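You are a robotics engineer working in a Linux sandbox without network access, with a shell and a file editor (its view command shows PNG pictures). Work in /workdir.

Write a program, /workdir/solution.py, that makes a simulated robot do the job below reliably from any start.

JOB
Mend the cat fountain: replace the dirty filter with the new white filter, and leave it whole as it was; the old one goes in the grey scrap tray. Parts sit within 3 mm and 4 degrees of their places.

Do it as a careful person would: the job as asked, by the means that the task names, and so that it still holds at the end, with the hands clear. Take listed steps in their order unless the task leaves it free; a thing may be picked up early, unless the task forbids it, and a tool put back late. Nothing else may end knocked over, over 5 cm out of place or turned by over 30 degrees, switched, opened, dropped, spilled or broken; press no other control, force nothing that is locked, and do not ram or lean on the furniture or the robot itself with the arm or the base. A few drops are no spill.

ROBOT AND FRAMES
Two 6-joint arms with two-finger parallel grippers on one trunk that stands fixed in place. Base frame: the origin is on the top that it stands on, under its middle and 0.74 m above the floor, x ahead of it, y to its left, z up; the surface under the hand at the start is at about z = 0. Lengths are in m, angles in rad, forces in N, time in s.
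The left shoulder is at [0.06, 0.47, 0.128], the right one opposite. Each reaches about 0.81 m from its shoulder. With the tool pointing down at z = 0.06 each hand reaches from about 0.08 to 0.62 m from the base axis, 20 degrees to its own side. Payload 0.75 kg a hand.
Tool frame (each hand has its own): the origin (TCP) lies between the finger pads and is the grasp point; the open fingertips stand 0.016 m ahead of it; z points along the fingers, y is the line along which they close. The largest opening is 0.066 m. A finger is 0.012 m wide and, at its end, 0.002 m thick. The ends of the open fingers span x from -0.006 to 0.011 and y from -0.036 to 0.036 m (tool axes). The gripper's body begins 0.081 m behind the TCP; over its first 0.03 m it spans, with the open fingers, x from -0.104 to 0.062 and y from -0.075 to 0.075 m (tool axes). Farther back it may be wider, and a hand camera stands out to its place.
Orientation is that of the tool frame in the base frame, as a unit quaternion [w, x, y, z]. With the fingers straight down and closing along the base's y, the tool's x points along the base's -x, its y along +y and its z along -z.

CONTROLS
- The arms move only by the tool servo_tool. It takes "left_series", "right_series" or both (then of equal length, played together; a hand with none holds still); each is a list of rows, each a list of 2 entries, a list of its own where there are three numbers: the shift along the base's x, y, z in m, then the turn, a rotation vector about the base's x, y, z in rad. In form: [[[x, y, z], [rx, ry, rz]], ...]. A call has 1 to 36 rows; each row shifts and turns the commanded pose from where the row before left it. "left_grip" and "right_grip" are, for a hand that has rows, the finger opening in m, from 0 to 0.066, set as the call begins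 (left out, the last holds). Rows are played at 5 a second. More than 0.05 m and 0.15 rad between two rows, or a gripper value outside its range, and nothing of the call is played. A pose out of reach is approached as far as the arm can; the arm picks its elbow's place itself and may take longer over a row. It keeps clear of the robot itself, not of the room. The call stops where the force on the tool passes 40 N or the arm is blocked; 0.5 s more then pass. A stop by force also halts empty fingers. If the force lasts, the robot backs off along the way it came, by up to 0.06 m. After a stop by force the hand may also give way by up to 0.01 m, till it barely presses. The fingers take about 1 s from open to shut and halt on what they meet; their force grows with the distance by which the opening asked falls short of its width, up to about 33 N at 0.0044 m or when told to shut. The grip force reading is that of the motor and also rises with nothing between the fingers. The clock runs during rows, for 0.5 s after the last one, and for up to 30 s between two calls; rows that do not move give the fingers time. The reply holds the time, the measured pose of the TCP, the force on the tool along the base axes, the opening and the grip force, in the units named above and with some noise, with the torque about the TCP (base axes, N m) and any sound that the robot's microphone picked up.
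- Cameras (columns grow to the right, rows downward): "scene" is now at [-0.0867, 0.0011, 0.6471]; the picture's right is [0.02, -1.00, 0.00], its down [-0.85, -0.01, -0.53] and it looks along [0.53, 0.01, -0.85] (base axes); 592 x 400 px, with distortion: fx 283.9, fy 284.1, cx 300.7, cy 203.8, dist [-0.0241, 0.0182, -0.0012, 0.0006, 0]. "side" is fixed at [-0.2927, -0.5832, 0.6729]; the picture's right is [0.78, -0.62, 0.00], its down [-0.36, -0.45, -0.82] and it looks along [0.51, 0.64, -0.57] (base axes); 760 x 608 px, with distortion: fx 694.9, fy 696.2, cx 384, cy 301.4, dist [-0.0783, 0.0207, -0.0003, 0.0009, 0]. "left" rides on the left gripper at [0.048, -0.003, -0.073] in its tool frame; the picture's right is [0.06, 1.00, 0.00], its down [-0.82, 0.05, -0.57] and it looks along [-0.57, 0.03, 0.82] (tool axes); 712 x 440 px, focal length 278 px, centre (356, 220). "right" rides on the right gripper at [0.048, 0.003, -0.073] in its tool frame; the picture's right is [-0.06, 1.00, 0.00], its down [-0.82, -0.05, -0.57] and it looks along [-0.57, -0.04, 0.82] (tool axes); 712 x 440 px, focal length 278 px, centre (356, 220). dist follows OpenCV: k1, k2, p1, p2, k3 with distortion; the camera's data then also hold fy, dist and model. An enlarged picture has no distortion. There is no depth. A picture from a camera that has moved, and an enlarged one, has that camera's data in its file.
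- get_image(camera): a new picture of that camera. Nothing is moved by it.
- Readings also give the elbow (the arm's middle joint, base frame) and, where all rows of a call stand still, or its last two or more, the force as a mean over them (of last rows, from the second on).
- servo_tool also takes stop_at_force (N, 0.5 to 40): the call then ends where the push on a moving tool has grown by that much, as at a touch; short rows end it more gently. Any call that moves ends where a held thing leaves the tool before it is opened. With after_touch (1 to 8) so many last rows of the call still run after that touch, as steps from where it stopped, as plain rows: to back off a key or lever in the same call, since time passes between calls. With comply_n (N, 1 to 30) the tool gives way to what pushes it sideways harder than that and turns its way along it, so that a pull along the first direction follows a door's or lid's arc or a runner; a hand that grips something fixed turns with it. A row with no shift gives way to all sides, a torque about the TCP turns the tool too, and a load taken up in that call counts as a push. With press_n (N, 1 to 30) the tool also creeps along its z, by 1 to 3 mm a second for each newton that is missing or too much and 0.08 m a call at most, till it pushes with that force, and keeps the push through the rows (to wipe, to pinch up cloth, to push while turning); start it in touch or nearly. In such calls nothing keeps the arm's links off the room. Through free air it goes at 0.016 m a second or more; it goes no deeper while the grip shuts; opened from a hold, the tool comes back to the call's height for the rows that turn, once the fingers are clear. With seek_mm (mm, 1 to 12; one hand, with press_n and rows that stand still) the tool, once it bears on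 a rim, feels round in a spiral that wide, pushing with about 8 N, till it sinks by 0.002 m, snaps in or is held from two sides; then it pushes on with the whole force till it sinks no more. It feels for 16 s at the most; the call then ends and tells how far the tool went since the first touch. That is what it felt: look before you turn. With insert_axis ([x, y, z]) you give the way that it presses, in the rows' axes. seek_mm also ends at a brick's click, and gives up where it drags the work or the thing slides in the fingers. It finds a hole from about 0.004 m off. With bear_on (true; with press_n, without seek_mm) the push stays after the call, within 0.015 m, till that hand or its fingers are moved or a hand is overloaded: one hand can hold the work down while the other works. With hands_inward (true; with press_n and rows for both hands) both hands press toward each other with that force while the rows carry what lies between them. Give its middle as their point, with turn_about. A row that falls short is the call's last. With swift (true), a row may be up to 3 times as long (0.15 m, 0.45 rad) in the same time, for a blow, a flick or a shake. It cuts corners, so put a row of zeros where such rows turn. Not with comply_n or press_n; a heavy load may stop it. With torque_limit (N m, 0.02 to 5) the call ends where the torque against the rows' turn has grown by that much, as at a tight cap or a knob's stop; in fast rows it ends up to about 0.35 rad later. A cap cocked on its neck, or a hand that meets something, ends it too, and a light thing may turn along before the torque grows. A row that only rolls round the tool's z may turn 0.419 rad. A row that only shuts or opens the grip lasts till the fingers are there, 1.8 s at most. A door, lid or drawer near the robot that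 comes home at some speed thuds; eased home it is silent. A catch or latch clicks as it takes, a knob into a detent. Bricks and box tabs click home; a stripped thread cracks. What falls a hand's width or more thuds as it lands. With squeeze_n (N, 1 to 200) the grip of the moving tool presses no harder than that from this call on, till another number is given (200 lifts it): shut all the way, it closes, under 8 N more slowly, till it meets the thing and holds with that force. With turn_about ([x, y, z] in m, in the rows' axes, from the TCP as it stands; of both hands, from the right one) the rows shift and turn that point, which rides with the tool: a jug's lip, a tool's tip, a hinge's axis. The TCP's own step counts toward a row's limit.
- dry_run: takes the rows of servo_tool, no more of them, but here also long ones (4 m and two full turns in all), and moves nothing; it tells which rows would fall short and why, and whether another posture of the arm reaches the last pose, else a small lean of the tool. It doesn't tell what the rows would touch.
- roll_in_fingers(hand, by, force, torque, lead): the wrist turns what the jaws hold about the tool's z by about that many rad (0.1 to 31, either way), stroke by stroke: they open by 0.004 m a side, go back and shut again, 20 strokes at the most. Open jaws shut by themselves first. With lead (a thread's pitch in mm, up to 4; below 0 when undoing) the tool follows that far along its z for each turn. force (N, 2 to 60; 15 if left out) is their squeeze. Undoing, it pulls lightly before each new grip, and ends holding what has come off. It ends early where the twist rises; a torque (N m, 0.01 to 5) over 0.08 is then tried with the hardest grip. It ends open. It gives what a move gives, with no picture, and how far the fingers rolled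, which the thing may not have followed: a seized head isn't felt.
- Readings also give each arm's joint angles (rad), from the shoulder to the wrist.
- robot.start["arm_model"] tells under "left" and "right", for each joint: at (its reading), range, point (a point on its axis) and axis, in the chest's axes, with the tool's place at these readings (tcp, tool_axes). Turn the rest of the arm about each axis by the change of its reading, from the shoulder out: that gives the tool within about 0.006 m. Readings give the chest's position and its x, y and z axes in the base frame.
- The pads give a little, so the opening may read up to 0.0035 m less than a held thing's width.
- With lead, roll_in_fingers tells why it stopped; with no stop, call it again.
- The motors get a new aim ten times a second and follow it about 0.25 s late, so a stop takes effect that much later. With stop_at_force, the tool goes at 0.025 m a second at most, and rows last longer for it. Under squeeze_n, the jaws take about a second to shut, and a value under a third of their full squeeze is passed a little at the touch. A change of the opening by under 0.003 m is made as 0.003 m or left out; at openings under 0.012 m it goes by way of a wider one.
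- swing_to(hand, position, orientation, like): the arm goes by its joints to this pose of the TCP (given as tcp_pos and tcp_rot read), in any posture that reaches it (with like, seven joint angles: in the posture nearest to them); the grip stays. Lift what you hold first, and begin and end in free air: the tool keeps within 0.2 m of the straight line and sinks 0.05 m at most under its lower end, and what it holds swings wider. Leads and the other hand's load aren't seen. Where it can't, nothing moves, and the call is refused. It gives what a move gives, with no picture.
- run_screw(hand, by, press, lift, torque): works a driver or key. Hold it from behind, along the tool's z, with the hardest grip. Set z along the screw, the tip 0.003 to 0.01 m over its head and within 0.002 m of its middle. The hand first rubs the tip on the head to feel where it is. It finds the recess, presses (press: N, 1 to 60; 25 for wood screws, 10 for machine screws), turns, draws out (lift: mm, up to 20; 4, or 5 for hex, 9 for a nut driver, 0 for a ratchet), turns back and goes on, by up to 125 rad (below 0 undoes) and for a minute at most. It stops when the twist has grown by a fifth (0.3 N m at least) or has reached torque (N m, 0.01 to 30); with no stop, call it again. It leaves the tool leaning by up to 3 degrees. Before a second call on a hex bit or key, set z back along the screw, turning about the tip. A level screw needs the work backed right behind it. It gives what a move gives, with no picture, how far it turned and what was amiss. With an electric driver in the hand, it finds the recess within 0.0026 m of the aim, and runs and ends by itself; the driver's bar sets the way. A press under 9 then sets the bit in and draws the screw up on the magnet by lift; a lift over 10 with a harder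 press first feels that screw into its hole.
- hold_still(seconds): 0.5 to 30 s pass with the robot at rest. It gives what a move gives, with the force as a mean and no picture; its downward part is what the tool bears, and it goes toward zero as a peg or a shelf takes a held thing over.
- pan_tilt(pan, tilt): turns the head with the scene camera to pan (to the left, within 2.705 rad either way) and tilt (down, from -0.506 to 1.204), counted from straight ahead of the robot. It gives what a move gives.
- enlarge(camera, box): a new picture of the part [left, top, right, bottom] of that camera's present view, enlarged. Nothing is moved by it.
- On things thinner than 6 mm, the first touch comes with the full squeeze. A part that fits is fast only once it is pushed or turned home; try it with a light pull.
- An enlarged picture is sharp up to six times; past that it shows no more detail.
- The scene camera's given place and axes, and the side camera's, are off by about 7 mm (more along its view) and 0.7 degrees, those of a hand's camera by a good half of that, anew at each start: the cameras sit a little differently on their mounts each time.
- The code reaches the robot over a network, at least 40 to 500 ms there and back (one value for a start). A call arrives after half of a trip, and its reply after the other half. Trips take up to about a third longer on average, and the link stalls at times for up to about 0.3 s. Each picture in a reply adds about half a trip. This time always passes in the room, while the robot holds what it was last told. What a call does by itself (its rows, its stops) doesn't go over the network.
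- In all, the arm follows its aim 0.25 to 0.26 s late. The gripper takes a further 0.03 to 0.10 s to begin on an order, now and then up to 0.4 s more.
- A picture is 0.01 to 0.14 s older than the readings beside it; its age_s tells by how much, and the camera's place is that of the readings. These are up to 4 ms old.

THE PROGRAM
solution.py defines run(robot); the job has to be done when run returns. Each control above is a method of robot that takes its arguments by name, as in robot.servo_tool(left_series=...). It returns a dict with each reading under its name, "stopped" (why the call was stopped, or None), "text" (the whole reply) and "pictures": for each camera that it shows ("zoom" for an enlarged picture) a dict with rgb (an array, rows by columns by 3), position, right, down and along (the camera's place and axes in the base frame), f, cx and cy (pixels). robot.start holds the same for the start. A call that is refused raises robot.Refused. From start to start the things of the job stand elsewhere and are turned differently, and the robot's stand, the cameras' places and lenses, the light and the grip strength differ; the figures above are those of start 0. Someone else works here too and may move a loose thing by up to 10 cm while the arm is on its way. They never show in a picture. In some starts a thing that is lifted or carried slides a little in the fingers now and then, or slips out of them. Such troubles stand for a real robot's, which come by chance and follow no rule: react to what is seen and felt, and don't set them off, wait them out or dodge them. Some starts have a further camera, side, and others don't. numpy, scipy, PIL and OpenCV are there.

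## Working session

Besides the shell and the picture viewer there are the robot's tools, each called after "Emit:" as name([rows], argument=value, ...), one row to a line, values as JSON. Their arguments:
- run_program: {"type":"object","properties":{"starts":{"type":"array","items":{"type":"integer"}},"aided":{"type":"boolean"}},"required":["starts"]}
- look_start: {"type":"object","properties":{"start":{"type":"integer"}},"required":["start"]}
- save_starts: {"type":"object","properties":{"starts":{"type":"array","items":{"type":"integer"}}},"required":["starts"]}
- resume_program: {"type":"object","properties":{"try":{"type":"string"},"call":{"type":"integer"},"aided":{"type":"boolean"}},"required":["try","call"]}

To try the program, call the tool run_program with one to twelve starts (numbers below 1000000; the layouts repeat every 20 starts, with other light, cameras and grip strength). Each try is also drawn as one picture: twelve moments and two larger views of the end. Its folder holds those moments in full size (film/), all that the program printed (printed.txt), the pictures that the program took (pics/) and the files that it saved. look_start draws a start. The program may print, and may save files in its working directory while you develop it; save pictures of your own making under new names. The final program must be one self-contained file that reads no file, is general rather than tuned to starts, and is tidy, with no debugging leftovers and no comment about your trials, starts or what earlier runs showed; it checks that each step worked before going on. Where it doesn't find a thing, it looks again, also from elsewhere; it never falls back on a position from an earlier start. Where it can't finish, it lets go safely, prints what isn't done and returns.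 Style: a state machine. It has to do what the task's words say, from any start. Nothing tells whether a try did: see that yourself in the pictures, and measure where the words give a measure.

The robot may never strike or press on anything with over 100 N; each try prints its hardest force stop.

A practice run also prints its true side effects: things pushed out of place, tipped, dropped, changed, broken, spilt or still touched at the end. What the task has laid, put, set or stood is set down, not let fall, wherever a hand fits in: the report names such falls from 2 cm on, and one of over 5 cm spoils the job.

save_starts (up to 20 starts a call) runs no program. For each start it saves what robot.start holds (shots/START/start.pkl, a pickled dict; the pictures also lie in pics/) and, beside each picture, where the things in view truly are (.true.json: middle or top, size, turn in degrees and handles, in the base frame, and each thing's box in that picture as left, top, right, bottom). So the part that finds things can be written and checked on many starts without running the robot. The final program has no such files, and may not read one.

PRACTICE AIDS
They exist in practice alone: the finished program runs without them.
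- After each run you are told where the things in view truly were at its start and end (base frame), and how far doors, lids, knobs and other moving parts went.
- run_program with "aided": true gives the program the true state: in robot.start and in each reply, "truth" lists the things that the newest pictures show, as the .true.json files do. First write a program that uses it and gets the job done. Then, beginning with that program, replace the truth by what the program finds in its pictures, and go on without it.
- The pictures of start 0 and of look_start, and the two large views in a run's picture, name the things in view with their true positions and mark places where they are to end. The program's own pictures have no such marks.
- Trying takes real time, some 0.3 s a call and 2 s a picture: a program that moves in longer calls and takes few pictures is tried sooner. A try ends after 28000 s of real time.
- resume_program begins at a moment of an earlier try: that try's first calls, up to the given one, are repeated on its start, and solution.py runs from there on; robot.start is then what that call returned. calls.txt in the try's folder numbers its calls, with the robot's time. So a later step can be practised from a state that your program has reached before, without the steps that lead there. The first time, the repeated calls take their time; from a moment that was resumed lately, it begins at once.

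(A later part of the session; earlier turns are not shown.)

```bash
cd /workdir; cat src/10_view.py src/12_parts.py
```

```text
class Pose:
    """A place with axes. For a part: the middle of its foot, with z up its axis."""

    def __init__(self, pos, rot=np.eye(3)):
        self.pos, self.rot = np.array(pos, float), rot
        self.support = self.in_view = 0

    def __call__(self, local):
        return self.pos + np.asarray(local) @ self.rot.T

    def __matmul__(self, other):
        return Pose(self(other.pos), self.rot @ other.rot)

    def inverse(self):
        return Pose(-self.pos @ self.rot, self.rot.T)

    def local(self, point):
        return (point - self.pos) @ self.rot

    def shifted(self, shift):
        return Pose(self.pos + shift, self.rot)

    def spun(self, angle):
        return Pose(self.pos, self.rot @ turn(UP * angle))

    def nudged(self, change):
        return Pose(self.pos + change[:3], turn(change[3:]) @ self.rot)

    @property
    def share(self):
        return min(self.support / max(self.in_view, 1), 1.0)

    @property
    def axis(self):
        return self.rot[:, 2]

    @property
    def tilt(self):
        return np.arccos(np.clip(self.axis[2], -1, 1))

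    @property
    def upright(self):
        return self.tilt < 0.1

    @property
    def yaw(self):
        level = turn_between(self.axis, UP) @ self.rot
        return np.arctan2(level[1, 0], level[0, 0])


def robot_mask(r, g, b):
    """The black shapes that reach in from the picture's border."""
    top = np.maximum(np.maximum(r, g), b)
    black = (top < 62) & (top - np.minimum(np.minimum(r, g), b) < 10 + 0.22 * top)
    labels = ndimage.label(cv2.morphologyEx(black.astype(np.uint8), cv2.MORPH_OPEN, np.ones((7, 7), np.uint8)))[0]
    border = np.setdiff1d(np.r_[labels[0], labels[-1], labels[:, 0], labels[:, -1]], 0)
    return cv2.dilate(np.isin(labels, border).astype(np.uint8), np.ones((7, 7), np.uint8))


CHANNELS = {
    "teal": lambda r, g, b: g - r,
    "white": lambda r, g, b: np.minimum(r, b),
    "yellow": lambda r, g, b: g - b,
    "grey": lambda r, g, b: b - r,
    "slate": lambda r, g, b: -(r + 2 * np.abs(g - r)) / 4,
    "wood": lambda r, g, b: (r - b) / (r + b + 20),
    "pale": lambda r, g, b: b / (g + 40),
    "light": lambda r, g, b: (r + g + b) / 3,
    "dark": lambda r, g, b: -(r + g + b) / 3,
    "robot": robot_mask,
}


def colour_gains(rgb):
    """The factors that undo a camera's brightness and colour cast, from how it shows the wooden table."""
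    wood = CHANNELS["wood"](*np.moveaxis(cv2.blur(rgb.astype(np.float32), (5, 5)), -1, 0))
    return TABLE_COLOUR / np.median(rgb[wood > np.percentile(wood, 88) - 0.12], 0)


def camera_of(picture):
    axes = np.array([picture["right"], picture["down"], picture["along"]], float)
    return Pose(picture["position"], Rotation.from_matrix(axes.T).as_matrix())


class View:
    """A picture with its camera."""

    def __init__(self, picture, camera=None):
        self.rgb = cv2.GaussianBlur(picture["rgb"].astype(np.float32), (0, 0), 0.6)
        self.size = np.array(self.rgb.shape[1::-1])
        self.given_camera = camera_of(picture)
        self.camera = camera or self.given_camera
        self.focal = np.array([picture["f"], picture.get("fy", picture["f"])])
        self.centre = np.array([picture["cx"], picture["cy"]]) - 0.5
        self.distortion = np.array(picture.get("dist", np.zeros(5)), float)
        self.black_hides = True   # whether black shapes are taken to be in front of what is sought
        self.more_channels = ""   # further channels in which any edge may show
        self._channels = {}

    def changes_since(self, earlier):
        """This view with all that looks as in an earlier one painted over in the table's colour."""
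        changed = (np.abs(self.rgb - earlier.rgb).max(-1) > 14).astype(np.uint8)
        changed = cv2.dilate(cv2.morphologyEx(changed, cv2.MORPH_OPEN, np.ones((3, 3))), np.ones((3, 3)))
        view = copy(self)
        view.rgb, view._channels = np.where(changed[..., None], self.rgb, TABLE_COLOUR), {}
        return view

    def project(self, points):
        local = self.camera.local(points)
        xy = local[..., :2] / np.maximum(local[..., 2:], 1e-3)
        if self.distortion.any():
            k1, k2, p1, p2, k3 = self.distortion
            x, y = xy[..., 0], xy[..., 1]
            r2 = np.minimum(x * x + y * y, 4.0)
            radial = 1 + r2 * (k1 + r2 * (k2 + r2 * k3))
            xy = np.stack([x * radial + 2 * p1 * x * y + p2 * (r2 + 2 * x * x),
                           y * radial + 2 * p2 * x * y + p1 * (r2 + 2 * y * y)], -1)
        return xy * self.focal + self.centre

    def within(self, pixels):
        return np.all((pixels > 2) & (pixels < self.size - 3), -1)

    def unhidden(self, pixels):
        return self.within(pixels) & (self.sample("robot", pixels) * self.black_hides < 0.3)

    def sample(self, channel, pixels):
        """Values of a grey picture in which one material stands out."""
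        if channel not in self._channels:
            self._channels[channel] = CHANNELS[channel](*np.moveaxis(self.rgb, -1, 0)).astype(np.float32)
        return ndimage.map_coordinates(self._channels[channel], np.moveaxis(pixels, -1, 0)[::-1],
                                       order=1, mode="nearest")

    def contrast(self, channels, inside, outside, cap):
        """How much more the pixels inside show of a material than those outside, from -1 to 1."""
        names = f"{channels} {self.more_channels}".split()
        step = np.max([self.sample(name, inside) - self.sample(name, outside) for name in names], 0)
        return np.clip(step / cap, -1, 1)


class Edges:
    """Points on edges of a part, each with the way along the edge and the way out of the material."""

    def __init__(self, channels, points, along, outward, contrast=8.0, reach=np.inf):
        self.channels, self.points, self.along, self.outward = channels, points, along, outward
        self.contrast, self.reach = contrast, reach

    def strength(self, view, pose, gap, shifts=ZERO):
        inside, outside = (view.project(pose(self.points + side * gap * self.outward) + shifts) for side in (-1, 1))
        return view.contrast(self.channels, inside, outside, 3 * self.contrast).mean(-1)


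def spokes_of(count):
    angles = np.arange(count) * 2 * np.pi / count
    return np.stack([np.cos(angles), np.sin(angles), 0 * angles], -1)


def circle(channels, radius, height, count, inward=False, **options):
    out = spokes_of(count)
    return Edges(channels, out * radius + UP * height, np.cross(UP, out), -out if inward else out, **options)


def disc_outline(channels, radius, bottom, top, eye, count, **options):
    """A disc's outline: the top edge where the wall faces away from the eye, else the bottom edge."""
    edges = circle(channels, radius, top, count, **options)
    edges.points[edges.outward @ eye > radius, 2] = bottom
    return edges


def cylinder_sides(channels, radius, bottom, top, eye, count, **options):
    spread = np.arccos(radius / max(np.hypot(eye[0], eye[1]), radius))
    angles = np.repeat(np.arctan2(eye[1], eye[0]) + np.array([-spread, spread]), count)
    out = np.stack([np.cos(angles), np.sin(angles), 0 * angles], -1)
    heights = np.tile(np.linspace(bottom, top, count), 2)[:, None]
    return Edges(channels, out * radius + UP * heights, np.tile(UP, (2 * count, 1)), out, **options)


def radial_bars(channels, count, radii, half_width, height, **options):
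    """Both sides of thin bars that run out from the middle."""
    out = np.repeat(spokes_of(count), 2 * len(radii), 0)
    side = np.cross(UP, out) * np.tile([1, -1], count * len(radii))[:, None]
    middle = out * np.tile(np.repeat(radii, 2), count)[:, None] + UP * height
    return Edges(channels, middle + side * half_width, out, side, **options)


def straight_edges(channels, lines, count, **options):
    """Edges from lines, each given by its two ends and the way out of the material."""
    first, last, outward = (np.repeat(column, count, 0) for column in np.moveaxis(np.array(lines, float), 1, 0))
    shares = np.tile((np.arange(count) + 1) / (count + 1), len(lines))[:, None]
    return Edges(channels, first + shares * (last - first), last - first, outward, **options)


def find_edges(view, pose, edges, span):
    """Search across each predicted edge: gives the points, normals and pixels found, and how many are in view."""
    pixels = view.project(pose(edges.points))
    along = view.project(pose(edges.points + 1e-4 * edges.along)) - pixels
    outward = view.project(pose(edges.points + 1e-4 * edges.outward)) - pixels
    normals = along[:, ::-1] * [1, -1] / (np.linalg.norm(along, axis=1, keepdims=True) + 1e-12)
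    normals *= np.where(np.sum(normals * outward, 1) < 0, -1, 1)[:, None]
    span = min(span, edges.reach)
    offsets = np.arange(-np.ceil(span) - 1.5, np.ceil(span) + 1.6, 0.5)
    track = pixels[:, None] + offsets[:, None] * normals[:, None]
    profiles = np.array([view.sample(name, track) for name in f"{edges.channels} {view.more_channels}".split()])
    fall, offsets = (profiles[..., :-4] - profiles[..., 4:]).max(0), offsets[2:-2]
    clear = view.unhidden(track[:, 2:-2])
    score = fall * clear * np.exp(-0.5 * (offsets / span) ** 2)
    rows, best = np.arange(len(pixels)), 1 + np.argmax(score[:, 1:-1], 1)
    before, peak, after = fall[rows, best - 1], fall[rows, best], fall[rows, best + 1]
    shift = np.clip(0.5 * (before - after) / np.minimum(before - 2 * peak + after, -1e-6), -1.5, 1.5)
    found = pixels + (offsets[best] + 0.5 * shift)[:, None] * normals
    good = clear[rows, best] & (peak > edges.contrast)
    return edges.points[good], normals[good], found[good], int(clear[:, len(offsets) // 2].sum())


def fit_pose(view, model, pose, spans, axis, tilt_spread, height_spread):
    """Fit a part's pose to its edges with ever narrower searches, drawn towards an axis and its first height.

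    The pose comes back with the counts of the edge points that are in view and of those that support it.
    """
    height = pose.pos[2]
    for span in spans:
        found = [find_edges(view, pose, edges, span) for edges in model(pose.local(view.camera.pos))]
        points, normals, pixels = (np.concatenate([f[i] for f in found]) for i in range(3))
        scale = max(0.25 * span, 0.6)

        def errors(p):
            priors = np.r_[np.cross(axis, p.axis) / tilt_spread, (p.pos[2] - height) / height_spread]
            return np.r_[np.sum((view.project(p(points)) - pixels) * normals, 1), priors * 2 * scale]

        for _ in range(3):
            error = errors(pose)
            weight = np.r_[1 / np.sqrt(1 + (error[:-4] / scale) ** 2), np.ones(4)]
            jac = np.stack([errors(pose.nudged(1e-5 * e)) - error for e in np.eye(6)], 1) * weight[:, None] / 1e-5
            damping = np.diag([1e4] * 3 + [1e2] * 3) * scale ** 2
            pose = pose.nudged(-np.linalg.solve(jac.T @ jac + damping, jac.T @ (error * weight)))
    pose.support = int(np.sum(np.abs(errors(pose)[:-4]) < 1.2))
    pose.in_view = sum(f[3] for f in found)
    return pose


def dish_model(eye):
    return [disc_outline("teal", 0.086, 0.0094, 0.018, eye, 96, contrast=12),
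            radial_bars("dark", 24, [0.054, 0.060, 0.066], 0.00105, 0.011, reach=4),
            circle("dark", 0.05, 0.011, 24, inward=True, reach=4),
            circle("dark", 0.0702, 0.011, 24, reach=4),
            circle("dark", 0.0077, 0.034, 16, reach=4)]


def tank_model(eye):
    tip = circle("teal", 0.0022, 0.127, 16)
    far = np.argsort(tip.outward @ eye)[:6]
    return [circle("white", 0.0857, 0.0863, 96, contrast=6),
            circle("light", 0.0824, 0.0863, 96, inward=True, contrast=6, reach=4),
            cylinder_sides("teal", 0.0068, 0.094, 0.111, eye, 12, contrast=15),
            Edges("teal", tip.points[far], tip.along[far], tip.outward[far], contrast=15)]


def filter_model(channels, eye):
    return [disc_outline(channels, 0.062, 0.0, 0.012, eye, 96, contrast=6),
            circle(channels + " light", 0.062, 0.012, 48, contrast=6),
            radial_bars("light", 6, np.linspace(0.03, 0.055, 5), 0.0012, 0.012, contrast=4, reach=3),
            circle("dark", 0.00765, 0.031, 32, reach=6)]


def overturned_filter_model(channels, eye):
    return [disc_outline(channels, 0.062, 0.019, 0.031, eye, 96, contrast=6),
            circle(channels + " light", 0.062, 0.031, 48, contrast=6),
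            circle("light", 0.0149, 0.031, 24, contrast=4, reach=3),
            circle("dark", 0.00765, 0.031, 32, reach=6)]


def petals(height):
    out = np.repeat(spokes_of(8), 7, 0)
    angles = np.tile(np.radians(np.linspace(-60, 60, 7)), 8)[:, None]
    normals = out * np.cos(angles) + np.cross(UP, out) * np.sin(angles)
    return Edges("white", 0.0211 * out + 0.0076 * normals + height * UP, np.cross(UP, normals), normals, contrast=10)


def daisy_model(eye):
    return [petals(0.0092),
            cylinder_sides("yellow", 0.0133, 0.015, 0.021, eye, 6, contrast=15),
            circle("dark", 0.00285, 0.028, 16, contrast=5, reach=5)]


def overturned_daisy_model(eye):
    return [petals(0.0188),
            circle("yellow", 0.0096, 0.028, 16, reach=4),
            circle("dark", 0.0052, 0.028, 16, reach=5)]


def tray_model(eye):
    lines = []
    for sign in (-1, 1):
        lines += [[[sign * 0.09, -0.08, 0.035], [sign * 0.09, 0.08, 0.035], [sign, 0, 0]],
                  [[-0.075, sign * 0.095, 0.035], [0.075, sign * 0.095, 0.035], [0, sign, 0]]]
    corners = circle("grey light", 0.016, 0.035, 24)
    corners.points += np.sign(corners.outward) * [0.074, 0.079, 0]
    return [straight_edges("grey light", lines, 24), corners]


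@dataclass(eq=False)
class Part:
    """What the robot knows of a thing: its looks, and how it is gripped and seated."""

    name: str
    model: Callable                      # its edges as seen from an eye in its own axes; outlines come first
    radius: float
    blob: tuple                          # colour channels, a radius inside, a radius outside, and their height
    period: float = 0.0                  # the turn after which it looks the same
    pattern: int = 0                     # which of its edges show that turn; those before are outlines
    grip: float = 0.0                    # height of the grip above its foot
    width: float = 0.0                   # width between the fingers
    play: float = 0.022                  # how much wider the fingers open to come free of it
    seat: float = 0.0                    # height of its foot in the fountain
    paleness: tuple = (-np.inf, np.inf)  # the range that tells the two filters apart
    aside: tuple = (0.0, 0.0, 0.0)       # how far its axis lies off the middle of the grip, in the tool's axes
    overturned: bool = False
    other_side: "Part" = None
    height: float = 0.0

    @property
    def right_way_up(self):
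        return self.other_side if self.overturned else self

    def may_overturn(self, height, **looks):
        """Describe the part as it is when it stands on its head."""
        self.height = height
        self.other_side = replace(self, overturned=True, other_side=self, **looks)

    def turned_over(self, pose):
        """A pose of this side as one of the other side."""
        return pose @ Pose(UP * self.height, np.diag([1.0, -1.0, -1.0]))

    def right_shade(self, view, pixels):
        paleness = view.sample("pale", pixels)
        return (paleness > self.paleness[0]) & (paleness < self.paleness[1])

    def candidates(self, view, guess, distance, heights, count):
        """The places around a guess where a blob of the part's size and colour shows best, each with its score."""
        channels, inner, outer, level = self.blob
        step = np.clip(distance / 12, 0.002, 0.006)
        line = np.arange(-distance, distance + 1e-6, step)
        shifts = np.stack(np.meshgrid(line, line, heights), -1).reshape(-1, 3)
        shifts = shifts[np.hypot(shifts[:, 0], shifts[:, 1]) < distance + step]
        inside, outside = (view.project(guess(spokes_of(32) * radius + UP * level) + shifts[:, None])
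                           for radius in (inner, outer))
        clear = view.unhidden(inside) & view.unhidden(outside)
        contrast = view.contrast(channels, inside, outside, 40) * self.right_shade(view, inside)
        score = np.sum(contrast * clear, 1) / (clear.sum(1) + 8)
        for _ in range(count):
            best = shifts[np.argmax(score)]
            yield guess.shifted(best), score.max()
            score[np.linalg.norm(shifts - best, axis=1) < 0.003 + 0.07 * distance] = -1

    def slanted_candidates(self, view, middle, distance, heights):
        """The best place around a middle for each way that the part may lean: level first, then the clearest."""
        slants = [np.eye(3)] + [turn(axis * tilt) for tilt in (0.45, 0.8, 1.15) for axis in spokes_of(10)]
        guesses = (Pose(middle - rot[:, 2] * self.blob[3], rot) for rot in slants)
        scored = [next(self.candidates(view, guess, distance, heights, 1)) for guess in guesses]
        return [pose for pose, _ in sorted(scored, key=lambda pair: (not pair[0].upright, -pair[1]))]

    def best_spin(self, view, pose):
        edges = self.model(pose.local(view.camera.pos))[self.pattern]
        spins = [pose.spun(share * self.period) for share in np.arange(-12, 12) / 24]
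        return max(spins, key=lambda spun: edges.strength(view, spun, 0.0012))

    def refine(self, view, start, tilt_spread, height_spread):
        """A fit by way of each outline: first the outline, then the pattern's turn, then all edges."""
        pixels = view.focal[0] / np.linalg.norm(start.pos - view.camera.pos)
        spans = np.maximum(pixels * self.radius * np.array([0.12, 0.07, 0.035]), 3)
        priors = (start.axis, tilt_spread, height_spread)
        if self.period and self.pattern == 0:
            start = self.best_spin(view, start)
        for outline in range(max(self.pattern, 1)):
            pose = fit_pose(view, lambda eye: [self.model(eye)[outline]], start, spans, *priors)
            if self.period:
                pose = self.best_spin(view, pose)
            yield fit_pose(view, self.model, pose, [spans[1], spans[2], 4, 3, 2], *priors)

    def best_of(self, view, fits):
        """The best supported fit. It loses its support if the face there has the wrong colour."""
        best = max(fits, key=lambda fit: fit.support * fit.share)
        face = view.project(best(spokes_of(32) * self.blob[1] + UP * self.blob[3]))
        face = face[view.unhidden(face)]
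        if self.right_shade(view, face).sum() <= len(face) / 2:
            best.support = 0
        return best

    def locate(self, view, guess, distance, tilt_spread=0.06, height_spread=0.015):
        """The pose near a guess that fits a close view best."""
        fits = [fit_pose(view, self.model, guess, [8, 5, 4, 3, 2], guess.axis, tilt_spread, height_spread)]
        for start, _ in self.candidates(view, guess, distance, np.linspace(-1, 1, 5) * height_spread, 14):
            if any(fit.share > 0.93 and fit.support > 50 for fit in fits):
                break
            fits += self.refine(view, start, tilt_spread, height_spread)
        return self.best_of(view, fits)

    def locate_aslant(self, view, middle, distance):
        """The pose near a middle that fits a close view best, however the part leans."""
        starts = self.slanted_candidates(view, middle, distance, np.linspace(-1, 1, 3) * distance)
        return self.best_of(view, [fit for start in starts[:16] for fit in self.refine(view, start, 0.5, 0.04)])


TANK = Part("tank", tank_model, 0.086, ("white", 0.080, 0.091, 0.086))
TRAY = Part("scrap tray", tray_model, 0.12, ("slate", 0.075, 0.135, 0.035), np.pi)
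OLD = Part("dirty filter", partial(filter_model, "yellow teal"), 0.062, ("yellow teal", 0.057, 0.067, 0.009),
           np.pi / 3, 2, grip=0.0245, width=0.030, seat=0.054, paleness=(0.0, 0.62))
NEW = Part("white filter", partial(filter_model, "white"), 0.062, ("white", 0.057, 0.067, 0.008),
           np.pi / 3, 2, grip=0.0245, width=0.030, seat=0.054, paleness=(0.62, 2.0))
DISH = Part("dish", dish_model, 0.086, ("teal", 0.081, 0.091, 0.013),
            np.pi / 12, 1, grip=0.026, width=0.034, seat=0.081)
DAISY = Part("daisy", daisy_model, 0.029, ("white", 0.021, 0.032, 0.01),
             np.pi / 4, 0, grip=0.0235, width=0.0265, seat=0.117)

# An overturned daisy is gripped by its socket, an overturned filter between its hole and its rim.
DAISY.may_overturn(0.028, model=overturned_daisy_model, blob=("white", 0.021, 0.032, 0.019), grip=0.0305, width=0.022)
for pad in (OLD, NEW):
    pad.may_overturn(0.031, model=partial(overturned_filter_model, pad.blob[0]), blob=(*pad.blob[:3], 0.027),
                     period=0.0, grip=0.032, width=0.059, play=0.003, aside=(0.0023, 0.0343, 0.0))


def find_fingers(view):
    """How far the open fingers lie from where a hand camera's data put them, and how clearly they show."""
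    lines = []
    for side in (-1, 1):
        near, far = [0.0092, side * 0.033, 0.016], [-0.0012, side * 0.033, 0.016]
        lines += [[near, far, [0, -side, 0]], [far, [-0.0109, side * 0.033, -0.04], [0, -side, 0]],
                  [near, [0.0161, side * 0.0384, -0.01], [1, 0, 0.3]]]
    edges, shift = straight_edges("dark", lines, 8, contrast=14), ZERO
    for step, count in ((0.002, 8), (0.0006, 4)):
        line = np.arange(-count, count + 1) * step
        shifts = shift + np.stack(np.meshgrid(line, line, line), -1).reshape(-1, 3)
        strength = edges.strength(view, Pose(ZERO), step, shifts[:, None])
        shift = shifts[np.argmax(strength)]
    return shift, strength.max()
```

```bash
cd /workdir; cat src/20_arm.py src/30_scene.py
```

```text
class Setback(Exception):
    """A step did not work out."""


class Link:
    """The robot, with its latest readings and the sounds it has heard."""

    def __init__(self, robot):
        self.robot, self.state, self.heard = robot, dict(robot.start), ""
        self.gains = {camera: colour_gains(picture["rgb"]) for camera, picture in robot.start["pictures"].items()}

    def call(self, control, **arguments):
        reply = getattr(self.robot, control)(**arguments)
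        self.state.update(reply)
        self.heard += str(reply.get("heard") or "")
        return reply

    def picture(self, camera, box=None):
        """A new picture in true colours, or an enlarged part of it."""
        if box:
            picture = self.call("enlarge", camera=camera, box=box)["pictures"]["zoom"]
        else:
            picture = self.call("get_image", camera=camera)["pictures"][camera]
        return dict(picture, rgb=picture["rgb"] * self.gains[camera])


class Arm:
    """One arm with its camera, and moves that allow for its joints' friction and softness.

    Poses are those of the real hand: the read position, and the read axes turned by a skew that is
    learnt from seeing level things.
    """

    JOINTS = [0, 1, 3, 4, 5, 6]
    DEAD_BAND = np.array([0.0017, 0.016, 0.0055, 0.0012, 0.0027, 0.0025])
    STIFFNESS = np.array([145.0, 250.0, 400.0, 40.0, 90.0, 20.0])
    RESOLUTION = np.array([0.0005, 0.0012, 0.0012, 0.003, 0.002, 0.006])
    LINK, HAND, STRETCH = 0.303, 0.2, 0.592

    def __init__(self, link, name):
        self.link, self.name = link, name
        self.side = 1 if name == "left" else -1
        model = link.robot.start["arm_model"][name]
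        chest = np.array(link.state["chest position"])
        self.home_joints = np.array(model["at"])[self.JOINTS]
        self.points = np.array(model["point"])[self.JOINTS] + chest
        self.joint_axes = [unit(a) for a in np.array(model["axis"])[self.JOINTS]]
        self.home = Pose(model["tcp"] + chest, Rotation.from_matrix(np.array(model["tool_axes"]).T).as_matrix())
        self.shoulder = self.points[1]
        self.aim = self.read
        self.forget_slack()
        self.skew = np.eye(3)
        self.given_mount = self.mount = None
        self.way_back = []

    def reading(self, what):
        return self.link.state[f"{self.name}_{what}"]

    @property
    def read(self):
        return Pose(self.reading("tcp_pos"), Rotation.from_quat(np.roll(self.reading("tcp_rot"), -1)).as_matrix())

    @property
    def tool(self):
        return self.read @ Pose(ZERO, self.skew)

    @property
    def joints(self):
        return self.inverse(self.read, np.array(self.reading("joint angles"))[self.JOINTS])

    def forward(self, q):
        """The tool's pose and the Jacobian at joint angles q."""
        frame, axes, points = Pose(ZERO), [], []
        for axis, point, angle in zip(self.joint_axes, self.points, q - self.home_joints):
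            axes.append(frame.rot @ axis)
            points.append(frame(point))
            step = turn(axes[-1] * angle)
            frame = Pose(points[-1] - step @ points[-1], step) @ frame
        tool = frame @ self.home
        return tool, np.vstack([np.cross(axes, tool.pos - np.array(points)).T, np.transpose(axes)])

    def inverse(self, pose, q):
        for _ in range(25):
            tool, jac = self.forward(q)
            error = np.r_[pose.pos - tool.pos, turn_vector(pose.rot @ tool.rot.T)]
            if np.abs(error).max() < 2e-5:
                break
            q = q + np.clip(np.linalg.solve(jac.T @ jac + 1e-4 * np.eye(6), jac.T @ error), -0.4, 0.4)
        return q

    def heading_to(self, point):
        return np.arctan2(point[1] - self.shoulder[1], point[0] - self.shoulder[0])

    def distance_to(self, point):
        return np.linalg.norm(flat(point - self.shoulder))

    def reaches(self, pose):
        """Whether a pose leaves the elbow and the wrist bent, and the hand clear of the shoulder."""
        ahead = flat(pose.pos - self.shoulder)
        if np.linalg.norm(ahead) < 0.155 + 0.2 * max(pose.axis @ unit(ahead), -0.05):
            return False
        wrist = pose.pos - self.HAND * pose.axis - self.shoulder
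        distance, out = np.linalg.norm(wrist), np.linalg.norm(flat(wrist))
        if distance > self.STRETCH or out < 0.08 or wrist @ ahead < 0:
            return False
        slope = np.arctan2(wrist[2], out) - np.arccos(distance / (2 * self.LINK))
        forearm = flat(wrist) / out * np.cos(slope) + UP * np.sin(slope)
        return np.cos(2.05) < forearm @ pose.axis < np.cos(0.33) and pose.axis[2] < forearm[2]

    def drawn_in(self, pose):
        """The pose, moved towards the shoulder if it lies beyond the arm's stretch."""
        wrist = pose.pos - self.HAND * pose.axis - self.shoulder
        room = np.sqrt((self.STRETCH + 0.007) ** 2 - wrist[2] ** 2)
        return pose.shifted(flat(wrist) * min(room / np.linalg.norm(flat(wrist)) - 1, 0))

    def play(self, aims, **options):
        """Send commanded poses as rows."""
        rows = []
        for aim in aims:
            shift, spin = aim.pos - self.aim.pos, turn_vector(aim.rot @ self.aim.rot.T)
            parts = int(max(np.linalg.norm(shift) / 0.048, np.linalg.norm(spin) / 0.145)) + 1
            rows += [[(shift / parts).tolist(), (spin / parts).tolist()]] * parts
            self.aim = aim
        for first in range(0, len(rows), 36):
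            reply = self.link.call("servo_tool", **{f"{self.name}_series": rows[first:first + 36]}, **options)
            if reply["stopped"]:
                self.aim = self.read
                raise Setback(f"the {self.name} arm {reply['stopped']}")
        return reply

    def slack(self):
        """How far each joint's command lies beyond the joint."""
        q = self.joints
        return self.inverse(self.aim, q) - q

    def forget_slack(self):
        self.slack_down, self.slack_up = -self.DEAD_BAND, self.DEAD_BAND

    def move(self, target, step=0.03, free=True, opening=None):
        """A straight move that eases out. In free air it learns the slack at which each joint slides."""
        start, first = self.read, self.joints
        shift, spin = target.pos - start.pos, turn_vector(target.rot @ self.skew.T @ start.rot.T)
        count = int(1.5 * max(np.linalg.norm(shift) / step, np.linalg.norm(spin) / 0.12)) + 1
        q, anchor, sense, slack, aims = first, first, np.zeros(6), self.slack(), []
        for share in 1 - np.linspace(1, 0, count + 1)[1:] ** 1.5:
            q = self.inverse(self.drawn_in(Pose(start.pos + share * shift, turn(share * spin) @ start.rot)), q)
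            moving = np.abs(q - anchor) > self.RESOLUTION
            sense, anchor = np.where(moving, np.sign(q - anchor), sense), np.where(moving, q, anchor)
            slack = np.select([sense > 0, sense < 0], [self.slack_up, self.slack_down], slack)
            aims.append(self.forward(q + slack)[0])
        self.play(aims + aims[-1:] * 2, **({} if opening is None else {f"{self.name}_grip": opening}))
        if free:
            change = np.clip(self.slack() - slack, -self.DEAD_BAND - 0.004, self.DEAD_BAND + 0.004) * np.abs(sense)
            width = self.slack_up - self.slack_down
            if np.linalg.norm(shift) < 0.04:
                wider = np.clip(width + change * sense, self.DEAD_BAND, 3 * self.DEAD_BAND) - width
            else:
                wider = np.zeros(6)
            self.slack_up = self.slack_up + change + wider * (sense < 0)
            self.slack_down = self.slack_down + change - wider * (sense > 0)

    def travel(self, target, height, **options):
        """Go up to a height, across, and down to the target."""
        here = self.tool
        if here.pos[2] < height - 0.01:
            self.move(Pose(at_height(here.pos, height), here.rot), step=0.02)
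        if target.pos[2] < height - 0.01:
            self.move(Pose(at_height(target.pos, height), target.rot), **options)
        self.move(target, **options)

    def back_off(self):
        while self.way_back:
            self.move(self.way_back.pop(), step=0.02)

    def sink_to(self, target, heights, up=UP):
        """Come down on a target by way of heights above it, so that the joints slide steadily at the end."""
        for height in heights:
            self.move(target.shifted(up * height), step=0.01)

    def feel_down(self, target, heights, up=UP):
        """Sink through heights above a target till something bears the tool; gives the height reached, or None."""
        unborne = self.reading("force") @ up
        for height in heights:
            self.move(target.shifted(up * height), step=0.006, free=False)
            reached = (self.tool.pos - target.pos) @ up
            lag, push = reached - height, self.reading("force") @ up - unborne
            if lag > 0.0055 or (lag > 0.002 and push > 8):
                return reached
        return None

    def push(self, force, upright=0.0):
        """Add a force to what the tool exerts. With upright, that share of its give is kept to the force's line."""
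        q = self.inverse(self.aim, self.joints)
        jac = self.forward(q)[1]
        give = jac @ (jac[:3].T @ force / self.STIFFNESS)
        straight = np.r_[force / (force @ np.linalg.solve(jac[:3] / self.STIFFNESS @ jac[:3].T, force)) * (force @ force), ZERO]
        change = (1 - upright) * give + upright * straight
        return self.play([self.aim.nudged(change * share) for share in (1 / 3, 2 / 3, 1)])

    def relax(self):
        """Stop pressing."""
        self.play([self.forward(self.joints + (self.slack_up + self.slack_down) / 2)[0]] * 2)

    def grip(self, opening):
        self.play([self.aim], **{f"{self.name}_grip": opening})

    def calibrate(self):
        """Find the camera's real mount from where the open fingers show; tells whether they showed well."""
        picture = self.link.picture(self.name)
        self.given_mount = self.read.inverse() @ camera_of(picture)
        shift, clarity = find_fingers(View(picture, self.given_mount))
        self.mount = self.given_mount.shifted(-shift) if clarity > 0.7 else None
        return self.mount is not None

    def look(self):
        picture = self.link.picture(self.name)
        read = camera_of(picture) @ self.given_mount.inverse()
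        return View(picture, read @ Pose(ZERO, self.skew) @ self.mount)

    def level_by(self, pose):
        """Correct the skew by a thing that is known to stand level; gives its corrected pose."""
        tool, righting = self.tool, turn_between(pose.axis, UP)
        self.skew = self.read.rot.T @ righting @ tool.rot
        return Pose(tool.pos + righting @ (pose.pos - tool.pos), righting @ pose.rot)


class Scene:
    """The table as a camera above it shows it: that of the head, unless another is named."""

    MIDDLE = np.array([0.25, 0.0, 0.0])
    POLE = np.array([0.02, 0.0, 0.0])

    def __init__(self, link, camera="scene", view=None):
        self.link, self.camera, self.view = link, camera, view
        self.head = tuple(link.robot.start["head pan, tilt"])
        self.orderly = None  # the last view in which all things were accounted for
        self.rise = 0.0      # how much higher things truly stand than the camera's data put them

    def refresh(self):
        self.view = View(self.link.picture(self.camera))

    def turn_head(self, pan, tilt):
        self.link.call("pan_tilt", pan=pan, tilt=tilt)
        self.refresh()

    def close_up(self, point, half_height):
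        """An enlarged picture around a point, or None if the point is out of view."""
        view = self.view
        middle = view.project(point)
        if not view.within(middle):
            return None
        half = half_height * view.focal[0] / view.camera.local(point)[2] * view.size / view.size[1]
        box = np.r_[np.maximum(middle - half, 0), np.minimum(middle + half, view.size)]
        picture = self.link.picture(self.camera, box.round().astype(int).tolist())
        return View(picture, view.camera @ view.given_camera.inverse() @ camera_of(picture))

    def slid(self, part, fit, rise):
        """A fit, slid along the line of sight."""
        ray = fit(UP * part.blob[3]) - self.view.camera.pos
        return fit.shifted(ray * rise / ray[2])

    def measure(self, part, guess):
        """The best fit in a close-up around a guess, stood level at the guess's height."""
        view = self.close_up(guess(UP * part.blob[3]), part.radius + 0.04)
        if view is None:
            return Pose(guess.pos)
        fit = part.locate(view, guess, 0.03, tilt_spread=0.02, height_spread=0.012)
        rise = guess.pos[2] - fit.pos[2]
        pose = Pose(self.slid(part, fit, rise).pos, turn(UP * fit.yaw))
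        pose.support, pose.in_view = fit.support * (abs(rise) < 0.035), fit.in_view
        if pose.share > 0.8:
            self.rise = (self.rise + rise) / 2
        return pose

    def confirm(self, part, guess):
        pose = self.measure(part, guess)
        return pose if pose.share > 0.55 and pose.support >= 40 else None

    def has_moved(self, part, place):
        """Whether a part has left its place, as far as it can be seen past a hand."""
        pose = self.measure(part, place)
        if pose.in_view < 40:
            return False
        return pose.share < 0.25 or np.linalg.norm(pose.pos - place.pos) > 0.008

    def find(self, part, height, known):
        """Look for a part that stands at a height: where it was, all over the table, and with the head turned."""
        found = known and self.confirm(part, Pose(at_height(known.pos, height), known.rot))
        turned = False
        for head in (None, (0.0, 1.2), (0.8, 1.0), (-0.8, 1.0)):
            if found:
                break
            if head:
                self.turn_head(*head)
                turned = True
            guesses = part.candidates(self.view, Pose(self.MIDDLE + UP * height), 0.55, [0.0], 4)
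            found = next(filter(None, (self.confirm(part, guess) for guess, _ in guesses)), None)
        if turned:
            self.turn_head(*self.head)
        return found

    def spots_to_search(self, part, below):
        """A point below where a part fell, then the spots around it that have changed and look most like the part."""
        yield below + UP * part.blob[3]
        tried, view = [], self.view.changes_since(self.orderly) if self.orderly else self.view
        for guess in part.slanted_candidates(view, flat(below), 0.25, [0.015, 0.06, 0.105]):
            middle = guess(UP * part.blob[3])
            if len(tried) < 6 and all(np.linalg.norm(view.project(middle) - pixel) > 10 for pixel in tried):
                tried.append(view.project(middle))
                yield middle

    def find_fallen(self, part, below):
        """Look for a part at any height and however it leans: gives how well it shows, its upper side and its pose."""
        side, best = part, Pose(below)
        for middle in self.spots_to_search(part, below):
            view = self.close_up(middle, part.radius + 0.04)
            for tried in filter(None, (part, part.other_side) if view else ()):
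                fit = tried.locate_aslant(view, middle, 0.025)
                lowest = fit(UP * tried.blob[3])[2] + self.rise - tried.radius * np.sin(fit.tilt)
                if fit.support > best.support and lowest > -0.025:
                    side, best = tried, fit
            if best.share > 0.7:
                break
        place = self.slid(side, best, self.rise)
        if place.axis[2] < 0 and side.other_side:
            side, place = side.other_side, side.turned_over(place)
        return best.share, side, place

    def free_spots(self, part, taken):
        """Spots of bare table where a part and the hand have room, each with the room to spare."""
        spots = np.stack(np.meshgrid(np.arange(0.06, 0.46, 0.01), np.arange(-0.5, 0.505, 0.01), [0.0]), -1).reshape(-1, 3)
        room = np.linalg.norm(spots - self.POLE, axis=1) - 0.14
        for thing, place in taken:
            needed = 0.16 if thing is TANK else thing.radius + max(part.radius, 0.05)
            room = np.minimum(room, np.linalg.norm(spots - flat(place.pos), axis=1) - max(needed, thing.radius + part.radius))

        def wood(points):
            pixels = self.view.project(points)
            return np.where(self.view.within(pixels), self.view.sample("wood", pixels), -1)

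        radius = max(part.radius, 0.06)
        usual = np.percentile(wood(spots), 70)
        for margin in (0.0, 0.02):
            ring = np.concatenate([spokes_of(24) * (radius + margin), spokes_of(12) * radius / 2, [ZERO]])
            bare = np.all(wood(spots[:, None] + ring) > 0.6 * usual, 1)
            room = np.where(bare, room, np.minimum(room, margin))
        return spots[room > 0.015], room[room > 0.015]
```

```bash
cd /workdir; sed -n 1,330p src/40_job.py
```

```text
class State(Enum):
    SURVEY = auto()   # arms aside; see where everything is
    CHOOSE = auto()   # settle which part moves next
    PLAN = auto()     # settle where it goes, by which hand, and with which grip
    HOLD = auto()     # the other hand holds the dish down
    SIGHT = auto()    # see the part's goal from the hand, before the part hides it
    TAKE = auto()     # grip the part
    UNCLIP = auto()   # pull the daisy off the stem
    LIFT = auto()     # raise the part clear
    OFFER = auto()    # hold an overturned part out to the other hand
    ACCEPT = auto()   # the hand that held it out lets go
    PARK = auto()     # set it down on a free spot
    SCRAP = auto()    # set it down in the tray
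    FIT = auto()      # lower it over the stem
    PRESS = auto()    # press the daisy till it clicks
    RELEASE = auto()  # let go of the fitted part and see that it sits
    RECOVER = auto()  # get clear after a step that did not work
    TRACE = auto()    # find a part that has left the fingers
    GIVE_UP = auto()  # let go safely and tell what is not done
    END = auto()


class Job:
    """The state machine. Each state is the method of its name, and gives the state that follows."""

    WHOLE = [NEW, DISH, DAISY]
    GRIP_POINT = np.array([0.002, 0.0, 0.008])
    LEANS = np.radians([15, 22, 30, 38, 6, -3])
    BACK_LEANS = np.radians([-14, -25])
    SWERVES = np.radians(np.arange(-120, 121, 15))
    HAND_CORNERS = np.array([*product([-0.006, 0.011], [-0.03, 0.03], [0.016]),
                             *product([-0.015, 0.027], [-0.045, 0.045], [-0.04]),
                             *product(np.linspace(-0.104, 0.062, 5), np.linspace(-0.075, 0.075, 4), [-0.081])])
    OPEN = 0.066
    MEETING = np.array([0.24, 0.0, 0.33])
    TRAVEL_HEIGHT, CARRY_HEIGHT, STEM_HEIGHT = 0.22, 0.158, 0.127
    DISH_FLOOR, TRAY_FLOOR = 0.011, 0.004
    MOST_SETBACKS, MOST_PICKS = 8, 18

    def __init__(self, robot):
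        self.link = Link(robot)
        self.scene = Scene(self.link)
        self.arms = [Arm(self.link, "left"), Arm(self.link, "right")]
        self.stack, self.clicked = [OLD, DISH, DAISY], False
        self.places = {}               # where the things stand that are not on the stem
        self.yaws = {}                 # how the part on each seat was turned
        self.part, self.errand = DAISY, State.PARK
        self.hand, self.lean, self.swerve = self.arms[0], self.LEANS[0], 0.0
        self.goal = self.goal_skew = None
        self.grasp = None              # the held part's pose in the tool's axes
        self.astray = False            # whether the part was taken and has not been set down since
        self.left_at = None            # where it last left the fingers
        self.offered = None            # the helper's lean and grasp, while it holds the part out
        self.setbacks = self.picks = 0

    def run(self):
        state = State.SURVEY
        while state is not State.END:
            try:
                state = getattr(self, state.name.lower())()
            except (Setback, self.link.robot.Refused) as setback:
                print(f"{state.name}: {setback}")
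                self.setbacks += 1
                state = State.RECOVER if self.setbacks <= self.MOST_SETBACKS + 2 else State.GIVE_UP

    # Where things are, and which hand gets there

    @property
    def landmark(self):
        """What shows the fountain's place best."""
        return DISH if DISH in self.stack else TANK

    @property
    def helper(self):
        return self.arms[self.hand is self.arms[0]]

    @property
    def scrapped(self):
        place = self.places.get(OLD) or self.places.get(OLD.other_side)
        return place is not None and np.abs(self.places[TRAY].local(place.pos)[:2]).max() < 0.035

    def place_of(self, thing):
        return self.places[TANK].shifted(UP * thing.seat) if thing in self.stack else self.places[thing]

    def grip_pose(self, place, heading, lean):
        rot = tool_axes(heading, lean)
        if not place.upright:
            rot = turn_between(UP, place.axis) @ rot
        return Pose(place(UP * self.part.grip) - rot @ (self.GRIP_POINT + self.part.aside), rot)

    def lift_from(self, place):
        """The shift that takes the part from a place to where all of it passes over the stem."""
        return UP * max(self.CARRY_HEIGHT + self.part.radius * np.sin(place.tilt) - place.pos[2], 0.005)

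    def crowding(self, pose):
        """How deep the hand's corners would reach into the table, the fountain, the leaflet behind it and the pole."""
        corners = pose(self.HAND_CORNERS)
        x, y, z = (corners - self.places[TANK].pos).T
        by_pole = np.linalg.norm((corners - Scene.POLE)[:, :2], axis=1) < 0.05
        ground = np.select([by_pole, np.hypot(x, y) < 0.03, np.hypot(x, y) < 0.1, (x > 0.2) & (np.abs(y) < 0.21)],
                           [0.2, 0.13, 0.1, 2.5 * (x - 0.2)], 0.003)
        return np.maximum(ground - z, 0).sum()

    def has_room(self, arm, lean, point):
        return not self.crowding(self.grip_pose(Pose(point), arm.heading_to(point), lean))

    def works_at(self, arm, lean, point, swerve=0.0):
        """Whether an arm can lift and lower the part at a point."""
        heading = arm.heading_to(point) + swerve
        return all(arm.reaches(self.grip_pose(Pose(at_height(point, height)), heading, lean))
                   for height in (point[2], self.CARRY_HEIGHT))

    def hands_for(self, *points):
        """The arms and leans that work at all these points, the handiest first."""
        arms = sorted(self.arms, key=lambda arm: max(map(arm.distance_to, points)))
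        return [(arm, lean) for lean in self.LEANS for arm in arms
                if all(self.works_at(arm, lean, point) for point in points)]

    def awkward_grip(self, place, arms):
        """The arm, lean and swerve that take the part from any place with most room and least twisting."""
        leans = np.radians([0, 7, -7, 14]) if self.part.overturned else np.r_[self.LEANS, self.BACK_LEANS]
        costs = {}
        for arm, lean, swerve in product(arms, leans, self.SWERVES):
            heading = arm.heading_to(place.pos)
            pose = self.grip_pose(place, heading + swerve, lean)
            if all(arm.reaches(pose.shifted(shift)) for shift in (ZERO, 0.035 * place.axis, self.lift_from(place))):
                twist = np.linalg.norm(turn_vector(pose.rot @ tool_axes(heading, leans[0]).T))
                strain = twist + abs(lean - leans[0]) + 2 * arm.distance_to(place.pos)
                costs[arm, lean, swerve] = strain + 40 * self.crowding(pose)
        if not costs:
            raise Setback(f"the {self.part.name} is out of reach")
        return min(costs, key=costs.get)

    def destination(self):
        if self.part.right_way_up is OLD:
            return self.places[TRAY].pos
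        return self.places[TANK].pos + UP * self.part.seat

    def best_spot(self, part, hands, taken):
        """A free spot near the fountain, best one from which the part can go straight on, with the hand for it."""
        spots, room = self.scene.free_spots(part, taken)
        costs = np.linalg.norm(spots - self.places[TANK].pos, axis=1) + 0.3 * spots[:, 0] - 4 * np.minimum(room, 0.04)
        handiest = [(arm, lean) for arm, lean in hands if abs(lean - hands[0][1]) < 0.2]
        end = [self.destination()]
        for group, onward in ((handiest, end), (hands, end), (hands if self.astray else [], [])):
            for spot, (arm, lean) in product(spots[np.argsort(costs)], group):
                if (arm.distance_to(spot) > 0.24 and self.works_at(arm, lean, spot) and self.has_room(arm, lean, spot)
                        and self.hands_for(spot, *onward)):
                    return Pose(spot), arm, lean
        raise Setback(f"there is no free spot for the {part.name}")

    def parking(self, hands):
        """Where the part is to be parked, and by which of these hands. The daisy leaves room for the dish."""
        taken = [(thing, place) for thing, place in self.places.items() if thing is not self.part]
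        if OLD in self.stack and DISH in self.stack and self.part is not DISH:
            taken.append((DISH, self.best_spot(DISH, self.hands_for(self.place_of(DISH).pos), taken)[0]))
        return self.best_spot(self.part, hands, taken)

    def rest(self, arm):
        arm.back_off()
        pose = Pose(at_height(arm.shoulder + [0.25, 0, 0], 0.25), tool_axes(0, self.LEANS[0]))
        if arm.tool.rot[:, 1] @ np.cross(UP, arm.tool.pos - arm.shoulder) < 0:
            arm.forget_slack()
        if np.linalg.norm(arm.tool.pos - pose.pos) > 0.03:
            arm.travel(pose, max(self.TRAVEL_HEIGHT, arm.tool.pos[2]), opening=self.OPEN)

    # Seeing from the hand

    def see(self, arm, thing, guess, distance):
        """A thing's pose near a guess. A wide one that stands level also shows how the hand really leans."""
        view = arm.look()
        view.black_hides = not self.offered and thing is not TRAY
        view.more_channels = "light dark" if self.offered else ""
        place = thing.locate(view, guess, distance, height_spread=0.015 if guess.upright else 0.03)
        if place.share < 0.6 or place.support < 30:
            raise Setback(f"the {thing.name} is not where it was")
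        return arm.level_by(place) if thing.radius > 0.05 and guess.upright else place

    def home_in(self, arm, thing, hover_for):
        """Find a thing from afar, then from the pose that hover_for gives for its place, till both agree."""
        place = self.place_of(thing)
        hover = hover_for(place)
        back = flat(hover.rot @ arm.mount.axis) * np.clip(arm.distance_to(hover.pos) - 0.22, 0, 0.075)
        arm.travel(hover.shifted(0.045 * UP - back), self.TRAVEL_HEIGHT, opening=self.OPEN)
        place = self.see(arm, thing, place, 0.07)
        for _ in range(4):
            arm.sink_to(hover_for(place), [0.02, 0.01, 0.0])
            place = self.see(arm, thing, place, 0.015)
            hover = hover_for(place)
            if np.linalg.norm(hover.pos - arm.tool.pos) < 0.008 and hover.axis @ arm.tool.axis > np.cos(0.05):
                return place
        raise Setback(f"the hand does not settle over the {thing.name}")

    def search(self, part, below):
        """Look for a lost part from the head, then from each hand, then with the head turned: gives its side and pose."""
        best = self.scene.find_fallen(part, below)
        for arm in sorted(self.arms, key=lambda arm: arm.distance_to(below)):
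            if best[0] < 0.6:
                out = unit(flat(below - arm.shoulder)) * np.clip(arm.distance_to(below) - 0.12, 0.22, 0.42)
                lookout = Pose(at_height(arm.shoulder + out, 0.27), tool_axes(arm.heading_to(below), self.LEANS[0]))
                arm.move(lookout)
                sighting = Scene(self.link, arm.name, arm.look()).find_fallen(part, below)
                best = max(best, sighting, key=lambda found: found[0])
                self.rest(arm)
        return best[1:] if best[0] > 0.27 else (part, self.scene.find(part, 0.0, None))

    # Handling the part

    @property
    def holding(self):
        return self.grasp is not None and abs(self.hand.reading("opening") - self.part.width + 0.002) < 0.005

    def see_grasp(self):
        """See how the part lies in the fingers; gives its pose."""
        if not self.holding:
            raise Setback(f"the {self.part.name} is not in the fingers")
        tool = self.hand.tool
        pose = self.part.locate(self.hand.look(), tool @ self.grasp, 0.012, tilt_spread=0.15, height_spread=0.008)
        if pose.share < 0.35 or pose.support < 25:
            raise Setback(f"the {self.part.name} does not show in the fingers")
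        self.grasp = tool.inverse() @ pose
        return pose

    def tool_for(self, point, yaw=None):
        """The tool's pose that stands the held part upright on a point, turned to a yaw if that is near."""
        rot = tool_axes(self.hand.heading_to(point), self.lean) @ self.grasp.rot
        place = Pose(point, turn_between(rot[:, 2], UP) @ rot)
        if yaw is not None:
            place = place.spun(np.clip(wrap(yaw - place.yaw, self.part.period), -0.12, 0.12))
        return place @ self.grasp.inverse()

    def carry_to_goal(self):
        self.hand.move(self.tool_for(at_height(self.goal.pos, self.CARRY_HEIGHT)), step=0.02)

    def set_down(self):
        """Lower the held part till the surface at its goal bears it, and let go."""
        arm, point = self.hand, self.goal.pos
        arm.move(self.tool_for(point + 0.06 * UP), step=0.02)
        self.see_grasp()
        target = self.tool_for(point)
        arm.sink_to(target, [0.05, 0.042])
        reached = arm.feel_down(target, np.r_[np.arange(0.037, 0.015, -0.005), np.arange(0.013, -0.03, -0.003)])
        if reached is None or reached > 0.018:
            raise Setback(f"the {self.part.name} finds no footing")
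        place = arm.tool @ self.grasp
        self.places[self.part] = Pose(flat(place.pos), turn(UP * place.yaw))
        self.let_go()
        self.astray = self.part.overturned

    def let_go(self):
        arm = self.hand
        self.left_at = (arm.tool @ self.grasp).pos
        arm.relax()
        arm.grip(self.part.width + self.part.play)
        self.grasp = None
        arm.move(arm.tool.shifted(0.04 * UP), step=0.01)
        arm.grip(self.OPEN)

    def swap_hands(self):
        self.places.pop(self.part, None)
        self.hand, self.part, self.grasp = self.helper, self.part.other_side, None

    def withdraw_offer(self):
        """The hand that holds a part out keeps it, and points down again."""
        if self.offered:
            taker = self.hand
            self.swap_hands()
            (self.lean, self.grasp), self.offered = self.offered, None
            taker.grip(self.OPEN)
            self.rest(taker)
        self.hand.back_off()

    # The states

    def survey(self):
        for arm in (self.hand, self.helper):
            self.rest(arm)
            if not arm.mount and not arm.calibrate():
                raise Setback(f"the {arm.name} camera does not show its fingers")
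        self.scene.refresh()
        if self.astray:
            return State.TRACE
        for thing in (TANK, TRAY, OLD, NEW, DISH, DAISY):
            if thing not in self.stack and thing.other_side not in self.places:
                sought = self.landmark if thing is TANK else thing
                place = self.scene.find(sought, sought.seat if sought in self.stack else 0.0, self.places.get(thing))
                if not place and thing.grip:
                    self.part, self.astray = thing, True
                    self.left_at = self.places.get(thing, self.places[TANK]).pos
                if not place:
                    raise Setback(f"the {sought.name} is not to be seen")
                self.places[thing] = Pose(flat(place.pos), place.rot)
        self.scene.orderly = self.scene.view
        return State.CHOOSE

    def choose(self):
        """Take apart what is wrong, scrap the dirty filter, build up."""
        if self.stack != self.WHOLE[:len(self.stack)] or (self.stack == self.WHOLE and not self.clicked):
            self.part = self.stack[-1]
        elif not self.scrapped:
            self.part = OLD
        elif self.stack != self.WHOLE:
            self.part = self.WHOLE[len(self.stack)]
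        else:
            print("The fountain is whole with the white filter in it, and the dirty one is in the scrap tray.")
            return State.END
        return State.PLAN

    def plan(self):
        """The part goes straight to its end if it is due there and one plain grip serves both ends; else it is parked."""
        part, place = self.part, self.place_of(self.part)
        self.picks += 1
        if self.picks > self.MOST_PICKS:
            return State.GIVE_UP
        if part.overturned:
            self.hand, self.lean, self.swerve = self.awkward_grip(place, self.arms)
            as_it_is = part.other_side is OLD and self.works_at(self.hand, self.lean, self.destination())
            self.errand = State.SCRAP if as_it_is else State.OFFER
            return State.SIGHT if as_it_is else State.TAKE

        def plain(hands):
            on_table = place.upright and place.pos[2] == 0
            return [hand for hand in hands if part in self.stack or (on_table and self.has_room(*hand, place.pos))]

        due = part is OLD or (self.scrapped and self.stack + [part] == self.WHOLE[:len(self.stack) + 1])
        hands, self.swerve = plain(self.hands_for(place.pos, self.destination())), 0.0
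        if due and hands:
            self.errand = State.SCRAP if part is OLD else State.FIT
```

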